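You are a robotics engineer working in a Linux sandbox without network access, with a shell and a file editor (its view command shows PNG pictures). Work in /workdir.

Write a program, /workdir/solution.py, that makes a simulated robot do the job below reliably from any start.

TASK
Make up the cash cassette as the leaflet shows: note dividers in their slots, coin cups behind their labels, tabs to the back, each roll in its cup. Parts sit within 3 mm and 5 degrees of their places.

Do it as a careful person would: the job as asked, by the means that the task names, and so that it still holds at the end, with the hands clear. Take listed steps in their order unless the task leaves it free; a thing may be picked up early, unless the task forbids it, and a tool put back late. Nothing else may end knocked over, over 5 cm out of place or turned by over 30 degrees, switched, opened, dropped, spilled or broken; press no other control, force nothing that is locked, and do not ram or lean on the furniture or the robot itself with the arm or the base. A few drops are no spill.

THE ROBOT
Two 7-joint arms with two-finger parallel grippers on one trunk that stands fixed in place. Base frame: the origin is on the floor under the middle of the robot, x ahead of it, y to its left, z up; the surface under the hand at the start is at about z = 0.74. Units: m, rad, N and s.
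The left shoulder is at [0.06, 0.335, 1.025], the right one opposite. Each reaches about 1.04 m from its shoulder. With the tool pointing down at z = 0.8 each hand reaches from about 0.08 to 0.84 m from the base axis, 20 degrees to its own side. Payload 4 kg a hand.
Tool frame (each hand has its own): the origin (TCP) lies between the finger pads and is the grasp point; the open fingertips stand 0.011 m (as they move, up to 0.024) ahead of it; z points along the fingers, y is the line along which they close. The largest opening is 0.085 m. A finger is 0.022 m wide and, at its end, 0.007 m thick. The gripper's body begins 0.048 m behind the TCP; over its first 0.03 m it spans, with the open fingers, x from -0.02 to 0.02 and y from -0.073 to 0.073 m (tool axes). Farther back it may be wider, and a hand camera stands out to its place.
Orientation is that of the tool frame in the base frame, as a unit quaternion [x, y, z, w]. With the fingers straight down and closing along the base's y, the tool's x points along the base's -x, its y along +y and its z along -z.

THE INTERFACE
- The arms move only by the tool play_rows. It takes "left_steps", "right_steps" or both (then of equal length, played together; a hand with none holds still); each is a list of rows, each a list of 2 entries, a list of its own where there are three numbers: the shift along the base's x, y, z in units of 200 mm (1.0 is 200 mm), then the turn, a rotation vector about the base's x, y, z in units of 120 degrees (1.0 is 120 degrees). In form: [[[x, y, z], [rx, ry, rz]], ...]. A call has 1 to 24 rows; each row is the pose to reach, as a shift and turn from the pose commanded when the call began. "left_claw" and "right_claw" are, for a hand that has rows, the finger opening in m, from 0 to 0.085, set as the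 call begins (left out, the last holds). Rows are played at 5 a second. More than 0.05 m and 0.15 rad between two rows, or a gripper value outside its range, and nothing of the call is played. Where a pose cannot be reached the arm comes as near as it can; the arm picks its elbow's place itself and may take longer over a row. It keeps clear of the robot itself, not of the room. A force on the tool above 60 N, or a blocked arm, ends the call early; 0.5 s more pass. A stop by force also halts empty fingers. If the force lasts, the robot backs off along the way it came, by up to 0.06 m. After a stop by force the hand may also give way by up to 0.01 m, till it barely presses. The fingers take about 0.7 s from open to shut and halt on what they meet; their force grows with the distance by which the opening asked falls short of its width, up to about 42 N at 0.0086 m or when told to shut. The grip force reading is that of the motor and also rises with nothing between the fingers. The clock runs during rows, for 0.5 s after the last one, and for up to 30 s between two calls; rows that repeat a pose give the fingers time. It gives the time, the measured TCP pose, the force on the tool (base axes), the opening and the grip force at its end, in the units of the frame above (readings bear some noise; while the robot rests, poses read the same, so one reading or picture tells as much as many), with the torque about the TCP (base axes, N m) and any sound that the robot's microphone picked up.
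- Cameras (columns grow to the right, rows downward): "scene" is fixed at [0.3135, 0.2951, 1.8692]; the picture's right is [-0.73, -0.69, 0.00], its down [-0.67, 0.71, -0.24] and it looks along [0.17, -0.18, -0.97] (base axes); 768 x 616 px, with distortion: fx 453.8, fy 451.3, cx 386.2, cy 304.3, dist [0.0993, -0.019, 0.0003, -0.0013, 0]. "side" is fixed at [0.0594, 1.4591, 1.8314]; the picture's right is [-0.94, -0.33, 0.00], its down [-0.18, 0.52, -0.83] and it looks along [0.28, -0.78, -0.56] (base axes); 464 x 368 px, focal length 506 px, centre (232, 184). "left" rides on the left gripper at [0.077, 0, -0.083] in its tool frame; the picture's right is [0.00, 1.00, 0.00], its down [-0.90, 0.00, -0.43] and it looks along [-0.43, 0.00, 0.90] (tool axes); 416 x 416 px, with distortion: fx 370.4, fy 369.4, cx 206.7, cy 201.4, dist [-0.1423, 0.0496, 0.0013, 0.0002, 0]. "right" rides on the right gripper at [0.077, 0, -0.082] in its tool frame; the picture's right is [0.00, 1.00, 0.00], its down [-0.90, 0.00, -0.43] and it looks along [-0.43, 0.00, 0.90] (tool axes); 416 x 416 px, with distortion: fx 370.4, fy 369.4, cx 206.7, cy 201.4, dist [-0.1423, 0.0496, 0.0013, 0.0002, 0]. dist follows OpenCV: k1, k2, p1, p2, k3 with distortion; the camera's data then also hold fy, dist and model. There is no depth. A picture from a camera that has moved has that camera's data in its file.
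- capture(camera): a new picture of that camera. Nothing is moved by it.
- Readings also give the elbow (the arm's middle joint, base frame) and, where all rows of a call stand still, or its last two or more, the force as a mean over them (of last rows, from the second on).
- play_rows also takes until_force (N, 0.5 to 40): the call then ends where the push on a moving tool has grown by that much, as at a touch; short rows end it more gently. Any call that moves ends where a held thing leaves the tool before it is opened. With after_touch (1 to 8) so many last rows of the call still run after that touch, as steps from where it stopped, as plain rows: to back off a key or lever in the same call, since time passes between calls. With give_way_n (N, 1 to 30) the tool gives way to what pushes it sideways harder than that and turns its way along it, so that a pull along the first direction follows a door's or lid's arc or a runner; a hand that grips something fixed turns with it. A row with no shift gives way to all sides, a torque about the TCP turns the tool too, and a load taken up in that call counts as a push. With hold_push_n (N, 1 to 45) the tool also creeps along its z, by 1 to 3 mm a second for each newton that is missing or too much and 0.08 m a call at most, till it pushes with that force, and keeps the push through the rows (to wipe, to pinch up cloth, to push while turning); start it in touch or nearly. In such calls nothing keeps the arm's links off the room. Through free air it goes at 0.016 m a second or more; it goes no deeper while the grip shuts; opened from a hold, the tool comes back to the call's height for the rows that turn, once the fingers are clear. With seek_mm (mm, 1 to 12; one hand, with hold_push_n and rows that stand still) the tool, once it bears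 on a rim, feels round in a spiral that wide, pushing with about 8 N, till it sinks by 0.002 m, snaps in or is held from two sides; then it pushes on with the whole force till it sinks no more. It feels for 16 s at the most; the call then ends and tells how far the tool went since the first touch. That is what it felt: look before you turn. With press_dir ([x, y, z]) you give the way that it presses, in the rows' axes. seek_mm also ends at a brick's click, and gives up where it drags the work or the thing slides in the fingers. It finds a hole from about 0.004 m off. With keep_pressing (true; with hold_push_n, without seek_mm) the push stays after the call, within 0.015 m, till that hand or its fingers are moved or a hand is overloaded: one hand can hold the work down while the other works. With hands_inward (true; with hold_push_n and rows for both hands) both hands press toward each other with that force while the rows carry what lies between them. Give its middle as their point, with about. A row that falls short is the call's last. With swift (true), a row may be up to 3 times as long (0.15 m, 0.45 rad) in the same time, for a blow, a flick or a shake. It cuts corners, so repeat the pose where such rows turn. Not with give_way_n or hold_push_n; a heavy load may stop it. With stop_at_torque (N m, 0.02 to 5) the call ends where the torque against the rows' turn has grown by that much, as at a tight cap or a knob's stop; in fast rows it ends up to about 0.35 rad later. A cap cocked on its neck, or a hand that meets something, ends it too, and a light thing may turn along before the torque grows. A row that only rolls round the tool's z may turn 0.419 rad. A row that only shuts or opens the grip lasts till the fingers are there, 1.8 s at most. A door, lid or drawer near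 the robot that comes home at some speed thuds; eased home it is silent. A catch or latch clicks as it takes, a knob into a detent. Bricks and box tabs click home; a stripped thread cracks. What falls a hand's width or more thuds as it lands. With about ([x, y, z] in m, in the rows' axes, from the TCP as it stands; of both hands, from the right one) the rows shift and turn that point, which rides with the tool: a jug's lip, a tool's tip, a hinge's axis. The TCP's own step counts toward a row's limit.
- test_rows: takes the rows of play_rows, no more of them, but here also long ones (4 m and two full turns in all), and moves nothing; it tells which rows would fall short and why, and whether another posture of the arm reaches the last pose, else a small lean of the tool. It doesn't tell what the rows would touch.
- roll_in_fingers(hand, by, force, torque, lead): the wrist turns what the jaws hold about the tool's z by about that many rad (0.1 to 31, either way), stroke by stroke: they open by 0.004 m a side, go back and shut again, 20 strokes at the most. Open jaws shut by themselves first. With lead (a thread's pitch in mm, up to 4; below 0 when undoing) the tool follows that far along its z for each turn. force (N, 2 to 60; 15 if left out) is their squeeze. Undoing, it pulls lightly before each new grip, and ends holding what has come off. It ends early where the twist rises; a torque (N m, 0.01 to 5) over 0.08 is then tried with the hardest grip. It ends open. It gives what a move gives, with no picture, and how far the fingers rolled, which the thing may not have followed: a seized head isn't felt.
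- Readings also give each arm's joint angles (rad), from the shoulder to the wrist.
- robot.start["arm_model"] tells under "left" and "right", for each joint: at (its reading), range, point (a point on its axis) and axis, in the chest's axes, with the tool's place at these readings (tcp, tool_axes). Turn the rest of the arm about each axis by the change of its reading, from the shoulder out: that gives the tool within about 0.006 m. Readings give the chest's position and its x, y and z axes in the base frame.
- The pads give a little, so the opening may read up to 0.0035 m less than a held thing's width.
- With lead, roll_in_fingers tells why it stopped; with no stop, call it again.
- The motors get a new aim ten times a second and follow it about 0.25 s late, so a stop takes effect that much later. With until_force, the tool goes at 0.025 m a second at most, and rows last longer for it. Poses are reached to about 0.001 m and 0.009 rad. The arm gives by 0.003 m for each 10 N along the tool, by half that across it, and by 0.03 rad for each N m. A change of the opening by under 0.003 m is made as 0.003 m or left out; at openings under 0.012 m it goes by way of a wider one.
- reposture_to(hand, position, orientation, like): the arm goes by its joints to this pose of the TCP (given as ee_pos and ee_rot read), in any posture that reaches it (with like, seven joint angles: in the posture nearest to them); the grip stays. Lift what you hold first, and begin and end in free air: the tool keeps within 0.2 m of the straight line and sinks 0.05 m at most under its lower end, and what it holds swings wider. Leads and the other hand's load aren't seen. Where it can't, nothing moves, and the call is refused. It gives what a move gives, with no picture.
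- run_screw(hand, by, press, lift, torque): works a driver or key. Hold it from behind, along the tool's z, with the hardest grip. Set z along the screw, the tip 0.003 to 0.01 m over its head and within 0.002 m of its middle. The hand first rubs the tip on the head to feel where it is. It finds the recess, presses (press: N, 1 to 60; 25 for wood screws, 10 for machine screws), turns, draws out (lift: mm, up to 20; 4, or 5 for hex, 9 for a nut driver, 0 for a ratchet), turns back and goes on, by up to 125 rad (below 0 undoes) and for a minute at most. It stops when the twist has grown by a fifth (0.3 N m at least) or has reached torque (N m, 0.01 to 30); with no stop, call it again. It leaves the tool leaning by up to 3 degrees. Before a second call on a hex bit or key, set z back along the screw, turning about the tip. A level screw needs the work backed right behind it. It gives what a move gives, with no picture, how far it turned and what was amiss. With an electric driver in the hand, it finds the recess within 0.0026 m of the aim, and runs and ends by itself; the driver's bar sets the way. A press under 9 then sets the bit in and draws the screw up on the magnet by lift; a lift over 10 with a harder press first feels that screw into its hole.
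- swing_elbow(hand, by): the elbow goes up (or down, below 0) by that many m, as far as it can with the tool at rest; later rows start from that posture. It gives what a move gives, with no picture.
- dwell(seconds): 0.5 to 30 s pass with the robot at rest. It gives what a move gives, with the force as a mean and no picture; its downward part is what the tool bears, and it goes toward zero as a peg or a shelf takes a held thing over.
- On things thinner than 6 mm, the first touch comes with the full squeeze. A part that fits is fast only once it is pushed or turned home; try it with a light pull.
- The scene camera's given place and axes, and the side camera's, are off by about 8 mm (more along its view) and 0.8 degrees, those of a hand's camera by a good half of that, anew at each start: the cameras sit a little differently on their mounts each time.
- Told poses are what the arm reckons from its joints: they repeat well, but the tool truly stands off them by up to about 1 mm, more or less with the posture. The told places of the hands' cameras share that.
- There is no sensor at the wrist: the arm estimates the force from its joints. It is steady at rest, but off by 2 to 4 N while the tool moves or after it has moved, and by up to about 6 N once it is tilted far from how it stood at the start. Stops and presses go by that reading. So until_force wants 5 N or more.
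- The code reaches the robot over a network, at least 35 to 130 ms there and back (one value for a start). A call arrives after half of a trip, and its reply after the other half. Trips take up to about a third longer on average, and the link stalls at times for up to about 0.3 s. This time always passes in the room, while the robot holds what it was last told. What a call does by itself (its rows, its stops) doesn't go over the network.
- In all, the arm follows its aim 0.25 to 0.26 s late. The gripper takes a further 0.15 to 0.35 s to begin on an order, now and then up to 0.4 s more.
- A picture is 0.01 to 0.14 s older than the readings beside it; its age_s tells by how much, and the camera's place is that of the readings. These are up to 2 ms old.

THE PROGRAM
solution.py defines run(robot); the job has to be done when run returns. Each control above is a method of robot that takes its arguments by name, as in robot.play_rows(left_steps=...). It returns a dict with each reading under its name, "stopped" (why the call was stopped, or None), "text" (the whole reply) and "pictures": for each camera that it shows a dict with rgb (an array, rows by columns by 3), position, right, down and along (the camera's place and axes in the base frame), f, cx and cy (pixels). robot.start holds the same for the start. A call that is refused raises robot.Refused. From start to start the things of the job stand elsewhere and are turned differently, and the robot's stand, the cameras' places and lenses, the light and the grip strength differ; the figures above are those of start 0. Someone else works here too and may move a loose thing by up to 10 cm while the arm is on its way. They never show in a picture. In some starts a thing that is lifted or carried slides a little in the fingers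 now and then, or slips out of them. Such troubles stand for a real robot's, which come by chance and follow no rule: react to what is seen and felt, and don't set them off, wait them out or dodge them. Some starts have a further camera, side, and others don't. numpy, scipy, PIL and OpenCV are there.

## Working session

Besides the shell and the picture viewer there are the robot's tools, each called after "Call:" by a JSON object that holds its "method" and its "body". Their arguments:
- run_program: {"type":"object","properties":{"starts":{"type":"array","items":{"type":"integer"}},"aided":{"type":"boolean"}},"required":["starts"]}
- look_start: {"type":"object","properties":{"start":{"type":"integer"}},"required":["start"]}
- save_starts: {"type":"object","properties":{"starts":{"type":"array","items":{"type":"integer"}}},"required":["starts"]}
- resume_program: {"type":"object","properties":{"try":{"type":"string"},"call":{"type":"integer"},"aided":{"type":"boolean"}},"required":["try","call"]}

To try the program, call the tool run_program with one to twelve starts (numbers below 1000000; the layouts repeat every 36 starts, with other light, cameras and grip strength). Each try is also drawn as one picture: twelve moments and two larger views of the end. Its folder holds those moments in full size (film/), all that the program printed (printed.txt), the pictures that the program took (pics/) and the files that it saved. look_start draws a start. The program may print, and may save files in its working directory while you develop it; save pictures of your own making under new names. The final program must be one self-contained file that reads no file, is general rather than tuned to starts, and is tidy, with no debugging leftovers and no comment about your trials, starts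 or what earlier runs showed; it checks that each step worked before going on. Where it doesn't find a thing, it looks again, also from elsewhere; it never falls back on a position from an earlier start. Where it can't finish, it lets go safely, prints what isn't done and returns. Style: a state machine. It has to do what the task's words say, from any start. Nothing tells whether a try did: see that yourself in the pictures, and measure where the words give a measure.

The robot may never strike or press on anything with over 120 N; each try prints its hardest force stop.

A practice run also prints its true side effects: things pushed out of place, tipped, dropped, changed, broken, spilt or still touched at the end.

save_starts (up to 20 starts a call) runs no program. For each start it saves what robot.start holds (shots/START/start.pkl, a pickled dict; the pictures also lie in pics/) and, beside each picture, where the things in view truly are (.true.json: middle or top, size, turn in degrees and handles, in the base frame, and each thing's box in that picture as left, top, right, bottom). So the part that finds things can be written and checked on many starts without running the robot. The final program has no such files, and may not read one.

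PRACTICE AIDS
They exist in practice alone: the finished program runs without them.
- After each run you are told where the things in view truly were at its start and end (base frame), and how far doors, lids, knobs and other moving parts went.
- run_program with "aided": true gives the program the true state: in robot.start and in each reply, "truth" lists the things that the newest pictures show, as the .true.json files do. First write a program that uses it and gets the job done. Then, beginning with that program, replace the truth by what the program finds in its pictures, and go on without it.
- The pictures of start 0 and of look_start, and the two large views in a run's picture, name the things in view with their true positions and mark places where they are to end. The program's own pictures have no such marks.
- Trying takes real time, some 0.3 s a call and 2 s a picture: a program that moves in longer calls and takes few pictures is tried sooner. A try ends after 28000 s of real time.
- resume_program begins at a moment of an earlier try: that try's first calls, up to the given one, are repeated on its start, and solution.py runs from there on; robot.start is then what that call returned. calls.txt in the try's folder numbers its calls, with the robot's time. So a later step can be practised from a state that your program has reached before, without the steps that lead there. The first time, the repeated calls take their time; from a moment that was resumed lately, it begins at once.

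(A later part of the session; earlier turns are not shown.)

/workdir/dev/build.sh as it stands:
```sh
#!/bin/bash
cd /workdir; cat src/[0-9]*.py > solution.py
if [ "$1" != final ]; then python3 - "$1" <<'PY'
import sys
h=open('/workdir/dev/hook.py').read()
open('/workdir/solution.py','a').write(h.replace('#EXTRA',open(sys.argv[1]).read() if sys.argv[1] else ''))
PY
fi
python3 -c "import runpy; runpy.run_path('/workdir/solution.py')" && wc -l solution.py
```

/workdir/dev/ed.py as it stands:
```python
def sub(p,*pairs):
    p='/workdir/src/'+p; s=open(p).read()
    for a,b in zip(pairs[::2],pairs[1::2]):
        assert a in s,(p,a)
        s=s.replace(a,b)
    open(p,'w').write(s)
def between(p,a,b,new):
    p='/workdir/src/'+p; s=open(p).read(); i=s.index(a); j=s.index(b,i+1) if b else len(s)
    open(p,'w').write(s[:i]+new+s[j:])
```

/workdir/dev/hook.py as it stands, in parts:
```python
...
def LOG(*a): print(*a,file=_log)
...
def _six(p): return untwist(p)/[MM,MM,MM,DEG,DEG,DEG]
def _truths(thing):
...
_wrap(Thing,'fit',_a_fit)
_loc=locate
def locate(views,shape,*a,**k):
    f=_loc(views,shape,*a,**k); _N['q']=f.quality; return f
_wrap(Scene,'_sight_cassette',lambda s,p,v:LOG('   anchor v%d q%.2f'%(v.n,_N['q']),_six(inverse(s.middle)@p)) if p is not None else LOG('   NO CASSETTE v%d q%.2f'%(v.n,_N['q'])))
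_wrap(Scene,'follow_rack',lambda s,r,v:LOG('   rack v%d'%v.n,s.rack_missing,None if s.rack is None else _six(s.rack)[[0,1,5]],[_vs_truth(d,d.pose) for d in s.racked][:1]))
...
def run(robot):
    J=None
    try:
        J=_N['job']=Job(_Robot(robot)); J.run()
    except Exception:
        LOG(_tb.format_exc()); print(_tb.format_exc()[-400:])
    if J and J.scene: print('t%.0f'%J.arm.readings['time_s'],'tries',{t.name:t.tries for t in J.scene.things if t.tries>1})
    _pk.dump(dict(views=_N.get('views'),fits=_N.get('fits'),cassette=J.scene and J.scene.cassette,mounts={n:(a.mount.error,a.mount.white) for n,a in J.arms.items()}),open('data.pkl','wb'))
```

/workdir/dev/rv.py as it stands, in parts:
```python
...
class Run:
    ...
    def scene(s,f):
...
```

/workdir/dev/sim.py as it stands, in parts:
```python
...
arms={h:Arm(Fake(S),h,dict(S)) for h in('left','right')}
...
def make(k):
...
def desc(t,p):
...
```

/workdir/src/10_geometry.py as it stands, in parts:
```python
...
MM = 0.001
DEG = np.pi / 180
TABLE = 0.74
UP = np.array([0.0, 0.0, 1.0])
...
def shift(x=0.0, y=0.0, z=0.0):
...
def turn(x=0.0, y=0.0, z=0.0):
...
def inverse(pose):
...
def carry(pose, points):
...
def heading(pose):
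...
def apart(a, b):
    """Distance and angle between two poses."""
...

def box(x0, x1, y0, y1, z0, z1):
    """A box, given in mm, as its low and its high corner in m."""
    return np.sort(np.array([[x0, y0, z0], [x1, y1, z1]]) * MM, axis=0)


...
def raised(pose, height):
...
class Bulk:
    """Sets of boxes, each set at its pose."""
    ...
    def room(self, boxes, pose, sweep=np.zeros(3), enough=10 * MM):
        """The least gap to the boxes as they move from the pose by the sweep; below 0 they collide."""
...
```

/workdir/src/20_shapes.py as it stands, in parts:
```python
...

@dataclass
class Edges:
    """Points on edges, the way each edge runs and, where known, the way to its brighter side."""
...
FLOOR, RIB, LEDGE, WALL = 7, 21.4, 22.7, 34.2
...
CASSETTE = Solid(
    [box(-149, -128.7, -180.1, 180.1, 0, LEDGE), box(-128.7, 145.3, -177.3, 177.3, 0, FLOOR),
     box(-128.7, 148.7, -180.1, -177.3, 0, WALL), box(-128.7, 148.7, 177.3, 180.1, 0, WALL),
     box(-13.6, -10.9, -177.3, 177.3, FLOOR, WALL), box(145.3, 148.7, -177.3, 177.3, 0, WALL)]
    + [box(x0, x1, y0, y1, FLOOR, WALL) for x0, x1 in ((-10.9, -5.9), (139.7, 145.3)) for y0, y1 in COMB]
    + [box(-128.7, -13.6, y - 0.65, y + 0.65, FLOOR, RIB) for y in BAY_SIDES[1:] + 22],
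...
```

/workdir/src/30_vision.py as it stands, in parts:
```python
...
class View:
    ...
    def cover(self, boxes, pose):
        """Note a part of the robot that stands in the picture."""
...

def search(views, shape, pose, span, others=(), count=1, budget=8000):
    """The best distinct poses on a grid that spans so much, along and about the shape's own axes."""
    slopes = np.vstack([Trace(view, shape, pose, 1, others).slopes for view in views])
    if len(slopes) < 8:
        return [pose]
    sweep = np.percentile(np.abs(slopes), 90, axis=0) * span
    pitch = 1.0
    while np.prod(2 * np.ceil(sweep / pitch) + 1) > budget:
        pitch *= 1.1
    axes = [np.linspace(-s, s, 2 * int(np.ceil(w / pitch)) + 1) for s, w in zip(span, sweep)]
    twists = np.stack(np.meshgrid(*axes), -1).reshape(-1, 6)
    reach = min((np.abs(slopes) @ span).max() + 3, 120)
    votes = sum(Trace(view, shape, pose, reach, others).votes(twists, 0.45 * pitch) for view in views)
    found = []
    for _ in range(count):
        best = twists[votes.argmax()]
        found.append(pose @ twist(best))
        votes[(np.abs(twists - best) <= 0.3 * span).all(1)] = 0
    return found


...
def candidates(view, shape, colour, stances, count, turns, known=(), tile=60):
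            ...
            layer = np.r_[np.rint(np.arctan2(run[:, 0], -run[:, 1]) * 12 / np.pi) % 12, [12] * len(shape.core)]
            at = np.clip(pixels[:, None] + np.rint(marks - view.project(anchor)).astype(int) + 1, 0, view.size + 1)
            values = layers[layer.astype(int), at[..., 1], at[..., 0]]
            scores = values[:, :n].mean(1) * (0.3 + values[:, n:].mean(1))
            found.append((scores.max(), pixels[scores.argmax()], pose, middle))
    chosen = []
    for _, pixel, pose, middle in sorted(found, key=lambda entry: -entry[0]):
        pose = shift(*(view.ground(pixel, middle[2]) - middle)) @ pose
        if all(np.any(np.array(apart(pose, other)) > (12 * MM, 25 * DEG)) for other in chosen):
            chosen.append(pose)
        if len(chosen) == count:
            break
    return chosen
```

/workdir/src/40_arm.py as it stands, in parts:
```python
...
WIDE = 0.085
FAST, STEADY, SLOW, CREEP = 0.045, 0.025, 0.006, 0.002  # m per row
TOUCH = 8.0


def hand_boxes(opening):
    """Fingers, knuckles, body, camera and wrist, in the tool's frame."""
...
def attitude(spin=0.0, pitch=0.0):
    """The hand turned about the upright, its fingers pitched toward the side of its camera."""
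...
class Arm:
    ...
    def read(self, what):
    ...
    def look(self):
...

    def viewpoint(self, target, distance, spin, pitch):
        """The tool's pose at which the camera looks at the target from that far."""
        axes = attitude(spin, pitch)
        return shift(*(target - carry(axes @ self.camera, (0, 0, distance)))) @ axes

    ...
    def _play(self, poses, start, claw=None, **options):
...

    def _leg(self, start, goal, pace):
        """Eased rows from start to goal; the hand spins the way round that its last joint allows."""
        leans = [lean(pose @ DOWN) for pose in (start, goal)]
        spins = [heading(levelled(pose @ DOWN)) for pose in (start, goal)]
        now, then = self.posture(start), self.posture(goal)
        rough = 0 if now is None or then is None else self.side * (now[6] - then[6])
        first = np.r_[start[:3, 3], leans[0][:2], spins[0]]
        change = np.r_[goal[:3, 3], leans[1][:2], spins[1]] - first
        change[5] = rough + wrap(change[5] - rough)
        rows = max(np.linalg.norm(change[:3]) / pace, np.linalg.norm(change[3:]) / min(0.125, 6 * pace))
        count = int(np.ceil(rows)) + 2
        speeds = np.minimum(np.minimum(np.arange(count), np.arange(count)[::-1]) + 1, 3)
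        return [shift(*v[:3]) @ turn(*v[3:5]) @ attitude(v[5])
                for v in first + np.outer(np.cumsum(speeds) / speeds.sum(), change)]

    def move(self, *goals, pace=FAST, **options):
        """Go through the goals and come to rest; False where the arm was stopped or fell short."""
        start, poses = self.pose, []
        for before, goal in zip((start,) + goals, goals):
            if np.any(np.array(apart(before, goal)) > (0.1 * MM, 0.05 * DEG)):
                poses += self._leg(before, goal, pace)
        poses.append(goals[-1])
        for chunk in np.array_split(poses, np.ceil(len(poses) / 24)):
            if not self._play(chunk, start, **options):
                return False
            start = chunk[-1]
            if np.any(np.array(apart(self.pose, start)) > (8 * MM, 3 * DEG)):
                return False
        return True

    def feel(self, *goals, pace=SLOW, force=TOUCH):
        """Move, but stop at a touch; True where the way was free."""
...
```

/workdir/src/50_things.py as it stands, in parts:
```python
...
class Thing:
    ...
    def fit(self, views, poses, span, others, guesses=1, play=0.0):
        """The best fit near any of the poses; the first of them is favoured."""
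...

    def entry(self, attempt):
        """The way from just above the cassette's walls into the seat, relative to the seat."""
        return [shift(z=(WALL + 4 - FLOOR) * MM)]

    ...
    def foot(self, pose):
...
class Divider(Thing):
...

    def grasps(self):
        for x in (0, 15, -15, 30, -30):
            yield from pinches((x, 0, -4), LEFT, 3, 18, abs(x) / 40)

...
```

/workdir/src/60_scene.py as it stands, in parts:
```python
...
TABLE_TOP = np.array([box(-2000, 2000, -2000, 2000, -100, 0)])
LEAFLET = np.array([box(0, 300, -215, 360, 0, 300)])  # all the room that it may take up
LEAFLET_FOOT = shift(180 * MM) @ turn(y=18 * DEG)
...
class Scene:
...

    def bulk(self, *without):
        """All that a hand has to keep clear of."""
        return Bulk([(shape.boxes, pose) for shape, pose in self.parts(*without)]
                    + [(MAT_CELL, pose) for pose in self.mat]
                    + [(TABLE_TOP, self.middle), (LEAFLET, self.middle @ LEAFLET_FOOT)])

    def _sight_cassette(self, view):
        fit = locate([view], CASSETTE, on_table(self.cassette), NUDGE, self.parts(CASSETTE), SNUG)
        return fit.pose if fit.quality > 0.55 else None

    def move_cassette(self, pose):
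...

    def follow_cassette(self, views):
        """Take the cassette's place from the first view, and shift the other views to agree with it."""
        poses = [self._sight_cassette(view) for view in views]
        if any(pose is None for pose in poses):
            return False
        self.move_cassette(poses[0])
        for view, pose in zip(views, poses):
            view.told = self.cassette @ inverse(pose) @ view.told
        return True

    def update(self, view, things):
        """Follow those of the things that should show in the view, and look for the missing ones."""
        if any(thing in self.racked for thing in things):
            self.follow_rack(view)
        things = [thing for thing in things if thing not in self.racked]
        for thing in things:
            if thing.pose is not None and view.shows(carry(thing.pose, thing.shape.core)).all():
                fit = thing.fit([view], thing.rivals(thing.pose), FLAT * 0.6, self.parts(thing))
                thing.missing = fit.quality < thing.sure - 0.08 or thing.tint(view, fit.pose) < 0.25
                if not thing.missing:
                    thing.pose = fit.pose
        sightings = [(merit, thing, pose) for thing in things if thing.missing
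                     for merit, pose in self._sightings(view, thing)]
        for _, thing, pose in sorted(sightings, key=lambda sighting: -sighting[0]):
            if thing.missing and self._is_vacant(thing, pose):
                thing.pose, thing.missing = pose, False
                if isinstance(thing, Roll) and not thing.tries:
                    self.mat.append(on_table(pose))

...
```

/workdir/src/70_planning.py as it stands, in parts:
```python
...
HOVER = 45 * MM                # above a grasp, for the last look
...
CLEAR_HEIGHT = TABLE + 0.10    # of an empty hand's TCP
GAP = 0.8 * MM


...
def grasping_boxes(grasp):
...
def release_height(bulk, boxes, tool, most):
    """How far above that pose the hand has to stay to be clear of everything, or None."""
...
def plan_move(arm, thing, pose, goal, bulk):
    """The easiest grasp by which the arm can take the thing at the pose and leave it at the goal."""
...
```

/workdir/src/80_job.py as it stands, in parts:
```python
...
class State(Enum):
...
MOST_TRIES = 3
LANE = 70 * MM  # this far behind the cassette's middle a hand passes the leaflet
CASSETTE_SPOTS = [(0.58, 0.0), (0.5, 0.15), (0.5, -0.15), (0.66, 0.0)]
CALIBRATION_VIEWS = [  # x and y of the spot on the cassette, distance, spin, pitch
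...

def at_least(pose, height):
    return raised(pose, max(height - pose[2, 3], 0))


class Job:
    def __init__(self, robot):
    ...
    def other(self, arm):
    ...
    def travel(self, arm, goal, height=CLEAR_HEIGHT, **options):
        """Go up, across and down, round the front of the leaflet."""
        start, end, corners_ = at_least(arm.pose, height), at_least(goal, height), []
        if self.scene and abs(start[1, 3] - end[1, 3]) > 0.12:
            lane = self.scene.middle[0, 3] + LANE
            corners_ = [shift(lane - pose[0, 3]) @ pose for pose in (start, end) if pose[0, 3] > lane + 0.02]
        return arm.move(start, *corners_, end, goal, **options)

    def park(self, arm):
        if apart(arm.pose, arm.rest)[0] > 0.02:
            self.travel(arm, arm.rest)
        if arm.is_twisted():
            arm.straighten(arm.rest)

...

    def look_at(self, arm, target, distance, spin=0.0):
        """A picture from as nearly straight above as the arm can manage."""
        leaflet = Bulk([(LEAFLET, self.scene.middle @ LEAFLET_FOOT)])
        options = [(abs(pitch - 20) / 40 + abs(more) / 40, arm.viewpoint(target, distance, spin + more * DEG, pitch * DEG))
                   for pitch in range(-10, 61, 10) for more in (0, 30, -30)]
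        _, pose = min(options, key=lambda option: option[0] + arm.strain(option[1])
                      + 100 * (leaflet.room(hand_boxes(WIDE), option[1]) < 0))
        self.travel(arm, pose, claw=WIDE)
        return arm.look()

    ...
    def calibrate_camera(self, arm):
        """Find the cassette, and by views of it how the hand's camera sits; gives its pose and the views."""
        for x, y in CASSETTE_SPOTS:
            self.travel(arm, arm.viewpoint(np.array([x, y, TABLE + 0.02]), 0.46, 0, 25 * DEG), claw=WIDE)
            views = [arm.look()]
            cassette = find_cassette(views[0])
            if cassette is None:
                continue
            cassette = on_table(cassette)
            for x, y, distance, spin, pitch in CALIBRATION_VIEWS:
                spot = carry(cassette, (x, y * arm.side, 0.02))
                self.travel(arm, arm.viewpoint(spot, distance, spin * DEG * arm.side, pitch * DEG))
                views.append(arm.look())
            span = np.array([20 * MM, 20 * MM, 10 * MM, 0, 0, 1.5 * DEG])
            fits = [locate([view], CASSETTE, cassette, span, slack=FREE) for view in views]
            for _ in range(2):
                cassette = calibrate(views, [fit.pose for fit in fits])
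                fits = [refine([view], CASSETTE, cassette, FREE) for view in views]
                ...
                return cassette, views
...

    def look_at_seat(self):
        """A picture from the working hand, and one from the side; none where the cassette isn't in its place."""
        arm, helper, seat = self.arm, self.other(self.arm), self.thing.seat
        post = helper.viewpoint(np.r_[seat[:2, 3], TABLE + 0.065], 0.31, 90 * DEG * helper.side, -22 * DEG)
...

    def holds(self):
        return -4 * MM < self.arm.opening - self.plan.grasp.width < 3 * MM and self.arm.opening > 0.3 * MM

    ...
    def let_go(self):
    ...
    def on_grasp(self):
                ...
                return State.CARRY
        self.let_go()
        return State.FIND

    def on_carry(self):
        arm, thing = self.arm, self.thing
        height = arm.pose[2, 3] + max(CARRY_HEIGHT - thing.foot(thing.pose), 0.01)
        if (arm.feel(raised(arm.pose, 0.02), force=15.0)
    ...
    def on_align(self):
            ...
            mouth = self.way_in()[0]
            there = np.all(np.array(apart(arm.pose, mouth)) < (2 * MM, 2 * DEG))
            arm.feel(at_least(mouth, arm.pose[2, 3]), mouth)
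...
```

```bash
cd /workdir/dev && python3 - <<'E'
from ed import *
sub('20_shapes.py','box(-128.7, 148.7, -180.1, -177.3, 0, WALL), box(-128.7, 148.7, 177.3, 180.1, 0, WALL)','box(-128.7, 148.7, -180, -177.5, 3, WALL), box(-128.7, 148.7, 177.5, 180, 3, WALL)','177.3','177.5','180.1','180')
sub('40_arm.py','''    def viewpoint(self, target, distance, spin, pitch):
        """The tool's pose at which the camera looks at the target from that far."""
        axes = attitude(spin, pitch)
''','''    def viewpoint(self, target, distance, axes):
        """The tool's pose, with these axes, at which the camera looks at the target from that far."""
''',
'''    def _leg(self, start, goal, pace):''','''    def leg(self, start, goal, pace, turning=0.125):''',
'min(0.125, 6 * pace)','min(turning, 12 * pace)',
'poses += self._leg(before, goal, pace)','poses += self.leg(before, goal, pace, 0.25 if options.get("swift") else 0.125)',
'TOUCH = 8.0\n','TOUCH = 8.0\nPLUMB = 25 * DEG  # the pitch at which the camera looks straight down\n')
sub('60_scene.py','''        return fit.pose if fit.quality > 0.55 else None
''','','''        fit = locate([view], CASSETTE, on_table''','''        return locate([view], CASSETTE, on_table''',
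'''    def bulk(self, *without):''','''    def bulk(self, *without, leaflet=True):''',
'''[(TABLE_TOP, self.middle), (LEAFLET, self.middle @ LEAFLET_FOOT)])''','''[(TABLE_TOP, self.middle)] + [(LEAFLET, self.middle @ LEAFLET_FOOT)] * leaflet)''')
between('60_scene.py','    def follow_cassette(','    def update(','''    def follow_cassette(self, close, wide):
        """Find the cassette in a wide view, then more exactly in a close one; the wide one is shifted to agree."""
        rough = self._sight_cassette(wide)
        if rough.quality < 0.5:
            return False
        self.move_cassette(rough.pose)
        fine = self._sight_cassette(close)
        if fine.quality > 0.35 and near(fine.pose, rough.pose, 4 * MM, 1.2 * DEG):
            self.move_cassette(fine.pose)
            wide.told = fine.pose @ inverse(rough.pose) @ wide.told
        return True

''')
sub('10_geometry.py','''def box(x0''','''def near(a, b, distance, angle):
    return np.all(np.less(apart(a, b), (distance, angle)))


def box(x0''')
sub('40_arm.py','np.any(np.array(apart(before, goal)) > (0.1 * MM, 0.05 * DEG))','not near(before, goal, 0.1 * MM, 0.05 * DEG)','np.any(np.array(apart(self.pose, start)) > (8 * MM, 3 * DEG))','not near(self.pose, start, 8 * MM, 3 * DEG)')
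sub('30_vision.py','all(np.any(np.array(apart(pose, other)) > (12 * MM, 25 * DEG)) for other in chosen)','not any(near(pose, other, 12 * MM, 25 * DEG) for other in chosen)')
sub('50_things.py','''    def entry(self, attempt):
        """The way from just above''','''    def routes(self, goal):
        """The ways by which it may be carried, the best first, each as its poses on the way."""
        return [[goal]]

    def entry(self, attempt):
        """The way from just above''',
'''    def grasps(self):
        radius =''','''    def routes(self, goal):
        """Across the cups, so that it can't fall into a wrong one."""
        aside = carry(inverse(goal), self.pose[:3, 3])[1]
        across = [[goal @ shift(y=aside) @ quarter, goal @ quarter, goal]
                  for quarter in (turn(z=np.pi / 2), turn(z=-np.pi / 2))]
        return across * bool(abs(aside) > 0.03) + [[goal]]

    def grasps(self):
        radius =''')
sub('70_planning.py','''@dataclass
class Shove''','''def at_height(pose, height):
    return raised(pose, height - pose[2, 3])


def at_least(pose, height):
    return at_height(pose, max(pose[2, 3], height))


def round_leaflet(scene, start, end):
    """The corners of a level way that passes in front of the leaflet."""
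    lane = scene.middle[0, 3] + LANE
    return [shift(lane - pose[0, 3]) @ pose for pose in (start, end)
            if pose[0, 3] > lane + 0.02 and abs(start[1, 3] - end[1, 3]) > 0.12]


def plan_route(arm, scene, thing, grip, goal):
    """The tool's level way to above the goal, no higher than it takes to clear what lies between."""
    bulk, start = scene.bulk(thing, leaflet=False), arm.pose
    options = []
    for route in thing.routes(goal):
        stops = [at_height(pose @ grip, start[2, 3]) for pose in route]
        stops = [start, *round_leaflet(scene, start, stops[0]), *stops]
        way = [start] + [pose for a, b in zip(stops, stops[1:]) for pose in arm.leg(a, b, 0.02)]
        lift = 20 * MM
        for pose in way:
            while lift < 0.15 and min(bulk.room(thing.shape.boxes, raised(pose, lift - HEADROOM) @ inverse(grip), UP * HOVER),
                                      bulk.room(hand_boxes(arm.opening), raised(pose, lift), UP * HOVER)) < 3 * MM:
                lift += 2 * MM
        strain = max(arm.strain(raised(pose, lift)) for pose in way)
        options.append((min(strain, 9) + len(way) / 40 - 2 * len(route), [raised(pose, lift) for pose in stops]))
    return min(options, key=lambda option: option[0])[1]


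@dataclass
class Shove''','''GAP = 0.8 * MM
''','''HEADROOM = 9 * MM              # below a load, in case it slides in the fingers
LANE = 70 * MM                 # this far behind the cassette's middle a hand passes the leaflet
GAP = 0.8 * MM
''')
sub('80_job.py','''def at_least(pose, height):
    return raised(pose, max(height - pose[2, 3], 0))


''','',"LANE = 70 * MM  # this far behind the cassette's middle a hand passes the leaflet\n","",
'0.46, 0, 25 * DEG)','0.46, attitude(0, PLUMB))','distance, spin * DEG * arm.side, pitch * DEG))','distance, attitude(spin * DEG * arm.side, pitch * DEG)))',
'np.all(np.array(apart(arm.pose, mouth)) < (2 * MM, 2 * DEG))','near(arm.pose, mouth, 2 * MM, 2 * DEG)')
between('80_job.py','        start, end, corners_ =','    def park','''        start, end = at_least(arm.pose, height), at_least(goal, height)
        return arm.move(start, *(round_leaflet(self.scene, start, end) if self.scene else []), end, goal, **options)

''')
between('80_job.py','    def look_at(','    def search(','''    def look_at(self, arm, target, distance, slant=(0, 5), spin=0):
        """A picture from about that far, the line of sight turned from plumb by so many degrees about x and y."""
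        bulk = Bulk([(LEAFLET, self.scene.middle @ LEAFLET_FOOT), (hand_boxes(WIDE), self.other(arm).pose)])
        options = [(abs(aside) / 15 + abs(ahead) / 25 + abs(more) / 60 + farther / 0.05,
                    arm.viewpoint(target, distance + farther, turn(*np.add(slant, (aside, -ahead)) * DEG)
                                  @ attitude((spin + more) * DEG, PLUMB)))
                   for aside, ahead, more, farther in itertools.product(
                       (0, 10, -10), range(-20, 41, 10), (0, 30, -30), (0, 0.05, 0.12))]
        poses = [pose for _, pose in sorted(options, key=lambda option: option[0] + arm.strain(option[1]))]
        pose = next((pose for pose in poses if bulk.room(
            hand_boxes(WIDE), raised(pose, -0.03), UP * 0.09, enough=0.02) > 0.015), poses[0])
        if not near(arm.pose, pose, 0.01, 3 * DEG):
            self.travel(arm, pose, claw=WIDE)
        view = arm.look()
        view.cover(hand_boxes(self.other(arm).opening), self.other(arm).pose)
        return view

    def look_around(self, arm, target):
        return [self.look_at(arm, target, 0.27, slant) for slant in ((-21, 12), (0, -20), (21, 12))]

''')
between('80_job.py','        arm, helper, seat = self.arm','    def holds(','''        helper = self.other(self.arm)
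        side = self.look_at(helper, np.r_[self.thing.seat[:2, 3], TABLE + 0.065], 0.31, (-47 * helper.side, 0), 90 * helper.side)
        views = [self.arm.look(), side]
        return views if self.scene.follow_cassette(*views) else []

''')
between('80_job.py','        height = arm.pose[2, 3] + max(CARRY','        self.let_go()','''        above, *route = plan_route(arm, self.scene, thing, self.grip, thing.seat)
        self.scene.racked.pop(thing, None)
        if (arm.feel(raised(arm.pose, 0.02), force=15.0)
                and arm.move(above, *route, pace=STEADY, swift=True) and self.holds()):
            return State.ALIGN
''')
s=open('hook.py').read()
s=s.replace("lambda s,p,v:LOG('   anchor v%d q%.2f'%(v.n,_N['q']),_six(inverse(s.middle)@p)) if p is not None else LOG('   NO CASSETTE v%d q%.2f'%(v.n,_N['q'])))","lambda s,f,v:LOG('   %s v%d q%.2f'%('anchor' if f.quality>.55 else 'WEAK CASSETTE',v.n,f.quality),_six(inverse(s.middle)@f.pose)))")
s=s.replace("""_loc=locate
def locate(views,shape,*a,**k):
    f=_loc(views,shape,*a,**k); _N['q']=f.quality; return f
""","").replace("dict(views=_N.get('views'),","dict(drops=_N.get('drops'),views=_N.get('views'),")
open('hook.py','w').write(s)
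E
cat > drop.py <<'E'
_rng=None
def _drop_move(J,above,route):
    arm=J.arm; poses=[]
    for a,b in zip([arm.pose,above]+route,[above]+route):
        if not near(a,b,.1*MM,.001): poses+=arm.leg(a,b,STEADY,.25)
    k=int(_rng.integers(0,max(len(poses)-3,1))); start=arm.pose
    for i in range(0,k,24): arm._play(poses[i:min(i+24,k)],arm.pose,swift=True)
    arm._play(poses[k:k+3],arm.pose,claw=J.plan.grasp.width+.003,swift=True)
def _carry(J):
    global _rng
    t=J.thing; arm=J.arm; i=J.scene.things.index(t)
    if _rng is None:
        seed=int(abs(J.robot.start['left_ee_pos'][0])*1e4+abs(J.robot.start['right_ee_pos'][1])*1e4); _rng=np.random.default_rng(seed); _N['mode']=seed%3; LOG('MODE',_N['mode'])
    m=_N['mode']
    if not (m==0 and i<3 or m==1 and 3<=i<11 and _rng.random()<.6 or m!=1 and i>=11 and _rng.random()<.8): return _carry0(J)
    above,*route=plan_route(arm,J.scene,t,J.grip,t.seat); J.scene.racked.pop(t,None)
    arm.feel(raised(arm.pose,.02),force=15.); _drop_move(J,above,route)
    last=arm.pose@inverse(J.grip); J.let_go(); t.pose=None; t.tries=9
    V=J.look_around(arm,np.r_[last[:2,3],TABLE+.025])
    tr=[x for v in V for x in (_N['views'][v.n]['truth'] or [])]
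    _N.setdefault('drops',[]).append(dict(name=t.name,last=last,views=[v.n for v in V],truth=_truths(t),poses={x.name:x.pose for x in J.scene.things},seated=[x.name for x in J.scene.things if x.seated],rack=J.scene.rack,cassette=J.scene.cassette,mat=J.scene.mat))
    LOG(' DROP',t.name,'v%d'%V[0].n,_six(last)[:3],*[(np.array(x['centre'])/MM,x['yaw'],x['tilt']) for x in _truths(t)])
    if m==0 and i==2 or m==1 and i==10: return State.FINISH
    return State.CHOOSE
_carry0=Job.on_carry; Job.on_carry=_carry
_choose0=Job.on_choose
def _choose(J):
    r=_choose0(J)
    return State.FINISH if _N.get('mode')==1 and isinstance(J.thing,Roll) else r
Job.on_choose=_choose
MOST_TRIES=2
E
./build.sh /workdir/dev/drop.py; cat > t.py <<'E'
from sim import *
for k in (1,7):
    sc=make(k)
    for t in sc.things:
        a=arms[t.hand]; p=plan_move(a,t,t.pose,t.seat,sc.bulk(t))
        if p:
            t.pose=p.pose; tool=p.pose@p.grasp.pose; a.readings[a.name+'_ee_pos']=tool[:3,3]; a.readings[a.name+'_ee_rot']=Rotation.from_matrix(tool[:3,:3]).as_quat(); a.readings[a.name+'_gripper_width']=p.grasp.width
            t0=time.time(); r=plan_route(a,sc,t,p.grasp.pose,t.seat); print(t.name,desc(t,p),'foot %.0f'%((t.foot(r[-1]@inverse(p.grasp.pose))-TABLE)/MM),[round(heading(x)/DEG) for x in r],'%.1f'%(time.time()-t0))
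        t.pose=t.seat; sc.racked.pop(t,None)
E
python3 t.py
```

```text
1588 solution.py
1 ct cup 0,-19/p0/s2>0/0.5 foot 68 [2, 0] 0.0
2 ct cup 0,-19/p0/s10>0/0.4 foot 74 [10, 0] 0.0
5 ct cup 0,-19/p0/s11>0/0.4 foot 74 [11, 0] 0.0
10 ct cup 0,-19/p0/s-2>0/0.4 foot 74 [-2, 0] 0.0
20 ct cup -20,-19/p16/s4>0/1.4 foot 74 [4, 4, 0] 0.0
50 ct cup 0,-19/p8/s16>0/0.7 foot 74 [16, 0] 0.0
1 euro cup 0,-19/p8/s6>0/0.8 foot 74 [6, 0] 0.0
2 euro cup -54,-0/p8/s-93>-90/2.8 foot 74 [-93, -90] 0.0
1 ct roll 0,0/p16/s3>0/8.4 foot 54 [3, 90, 90, 0] 0.1
2 ct roll 0,0/p8/s3>0/7.4 foot 52 [3, 90, 90, 0] 0.1
5 ct roll 0,0/p0/s3>0/6.5 foot 50 [3, 90, 90, 0] 0.1
10 ct roll 0,0/p0/s3>0/6.9 foot 50 [3, 90, 90, 0] 0.1
20 ct roll 0,0/p0/s3>0/5.5 foot 50 [3, 90, 90, 0] 0.1
50 ct roll 0,0/p0/s3>0/4.8 foot 74 [3, 90, 90, 0] 0.1
1 euro roll 0,0/p0/s3>0/5.1 foot 50 [3, 90, 90, 0] 0.1
2 euro roll 0,0/p0/s3>0/4.4 foot 50 [3, 90, 90, 0] 0.1
right note divider 0,0/p8/s66>0/0.4 foot 49 [66, 66, 0] 0.0
middle note divider 0,0/p24/s66>0/1.0 foot 73 [66, 66, 0] 0.0
left note divider -15,0/p24/s66>0/2.2 foot 75 [66, 66, 0] 0.0
1 ct cup 0,-19/p0/s3>0/0.4 foot 68 [3, 0] 0.0
2 ct cup 0,-19/p0/s-3>0/0.4 foot 74 [-3, 0] 0.0
5 ct cup 0,-19/p0/s18>0/0.4 foot 74 [18, 0] 0.0
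10 ct cup 0,-19/p0/s-8>0/0.4 foot 74 [-8, 0] 0.0
20 ct cup 0,-19/p0/s13>0/0.4 foot 74 [13, 13, 0] 0.0
50 ct cup 0,-19/p0/s-18>0/0.4 foot 74 [-18, 0] 0.0
1 euro cup 0,-19/p0/s-6>0/0.4 foot 74 [-6, 0] 0.0
2 euro cup -54,0/p0/s-91>-90/2.5 foot 74 [-91, -90] 0.0
1 ct roll 0,0/p0/s2>0/7.8 foot 50 [2, 90, 90, 0] 0.1
2 ct roll 0,0/p0/s2>0/7.2 foot 50 [2, 90, 90, 0] 0.1
5 ct roll 0,0/p0/s2>0/6.5 foot 50 [2, 90, 90, 0] 0.1
10 ct roll 0,0/p0/s2>0/6.9 foot 50 [2, 90, 90, 0] 0.1
20 ct roll 0,0/p0/s2>0/5.5 foot 50 [2, 90, 90, 0] 0.1
50 ct roll 0,0/p0/s2>0/4.8 foot 74 [2, 90, 90, 0] 0.1
1 euro roll 0,0/p0/s2>0/5.1 foot 50 [2, 90, 90, 0] 0.1
2 euro roll 0,0/p0/s2>0/4.4 foot 50 [2, 90, 90, 0] 0.1
```

```bash
cd /workdir/dev && python3 - <<'E'
from ed import *
sub('50_things.py','''        aside = carry(inverse(goal), self.pose[:3, 3])[1]
''','''        goal = goal @ shift(x=-5 * MM)
        aside = carry(inverse(goal), self.pose[:3, 3])[1]
''')
sub('70_planning.py','UP * HOVER)) < 3 * MM:','UP * HOVER)) < 6 * MM:','HEADROOM = 9','HEADROOM = 6')
sub('40_arm.py','''poses += self.leg(before, goal, pace, 0.25 if options.get("swift") else 0.125)''','''poses += self.leg(before, goal, pace, 0.25) + [goal] if options.get("swift") else self.leg(before, goal, pace)''')
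E
cat > t.py <<'E'
from sim import *
sc=make(7)
for t in sc.things[:10]: t.pose=t.seat
t=sc.things[10]; a=arms['left']; b=sc.bulk(t); it=Bulk([(t.shape.boxes,np.eye(4))])
for g in t.grasps():
    if abs(g.pose[0,3])>.05 and g.cost in(1,2): print(g.pose[:3,3]/MM,a.strain(t.pose@g.pose),a.strain(t.seat@g.pose),b.room(grasping_boxes(g),t.pose@g.pose,UP*HOVER),it.room(hand_boxes(g.opening),g.pose),release_height(b,grasping_boxes(g),t.seat@g.pose,.03))
E
python3 t.py
```

```text
[53.7   0.   52.78] 0.3582503618253421 1.6112875504441138 -0.010758343059593029 0.005099999999999997 0.0
[53.7   0.   52.78] 0.0 0.7626580968202605 -0.010758343059593029 0.005099999999999997 0.0
[-53.7    0.    37.78] 0.5806638579101031 inf 0.01 0.005000000000000001 0.003
[-53.7    0.    37.78] 0.0 0.0 0.01 0.005000000000000001 0.003
```

```bash
cd /workdir/dev && ./build.sh /workdir/dev/drop.py
```

```text
1589 solution.py
```

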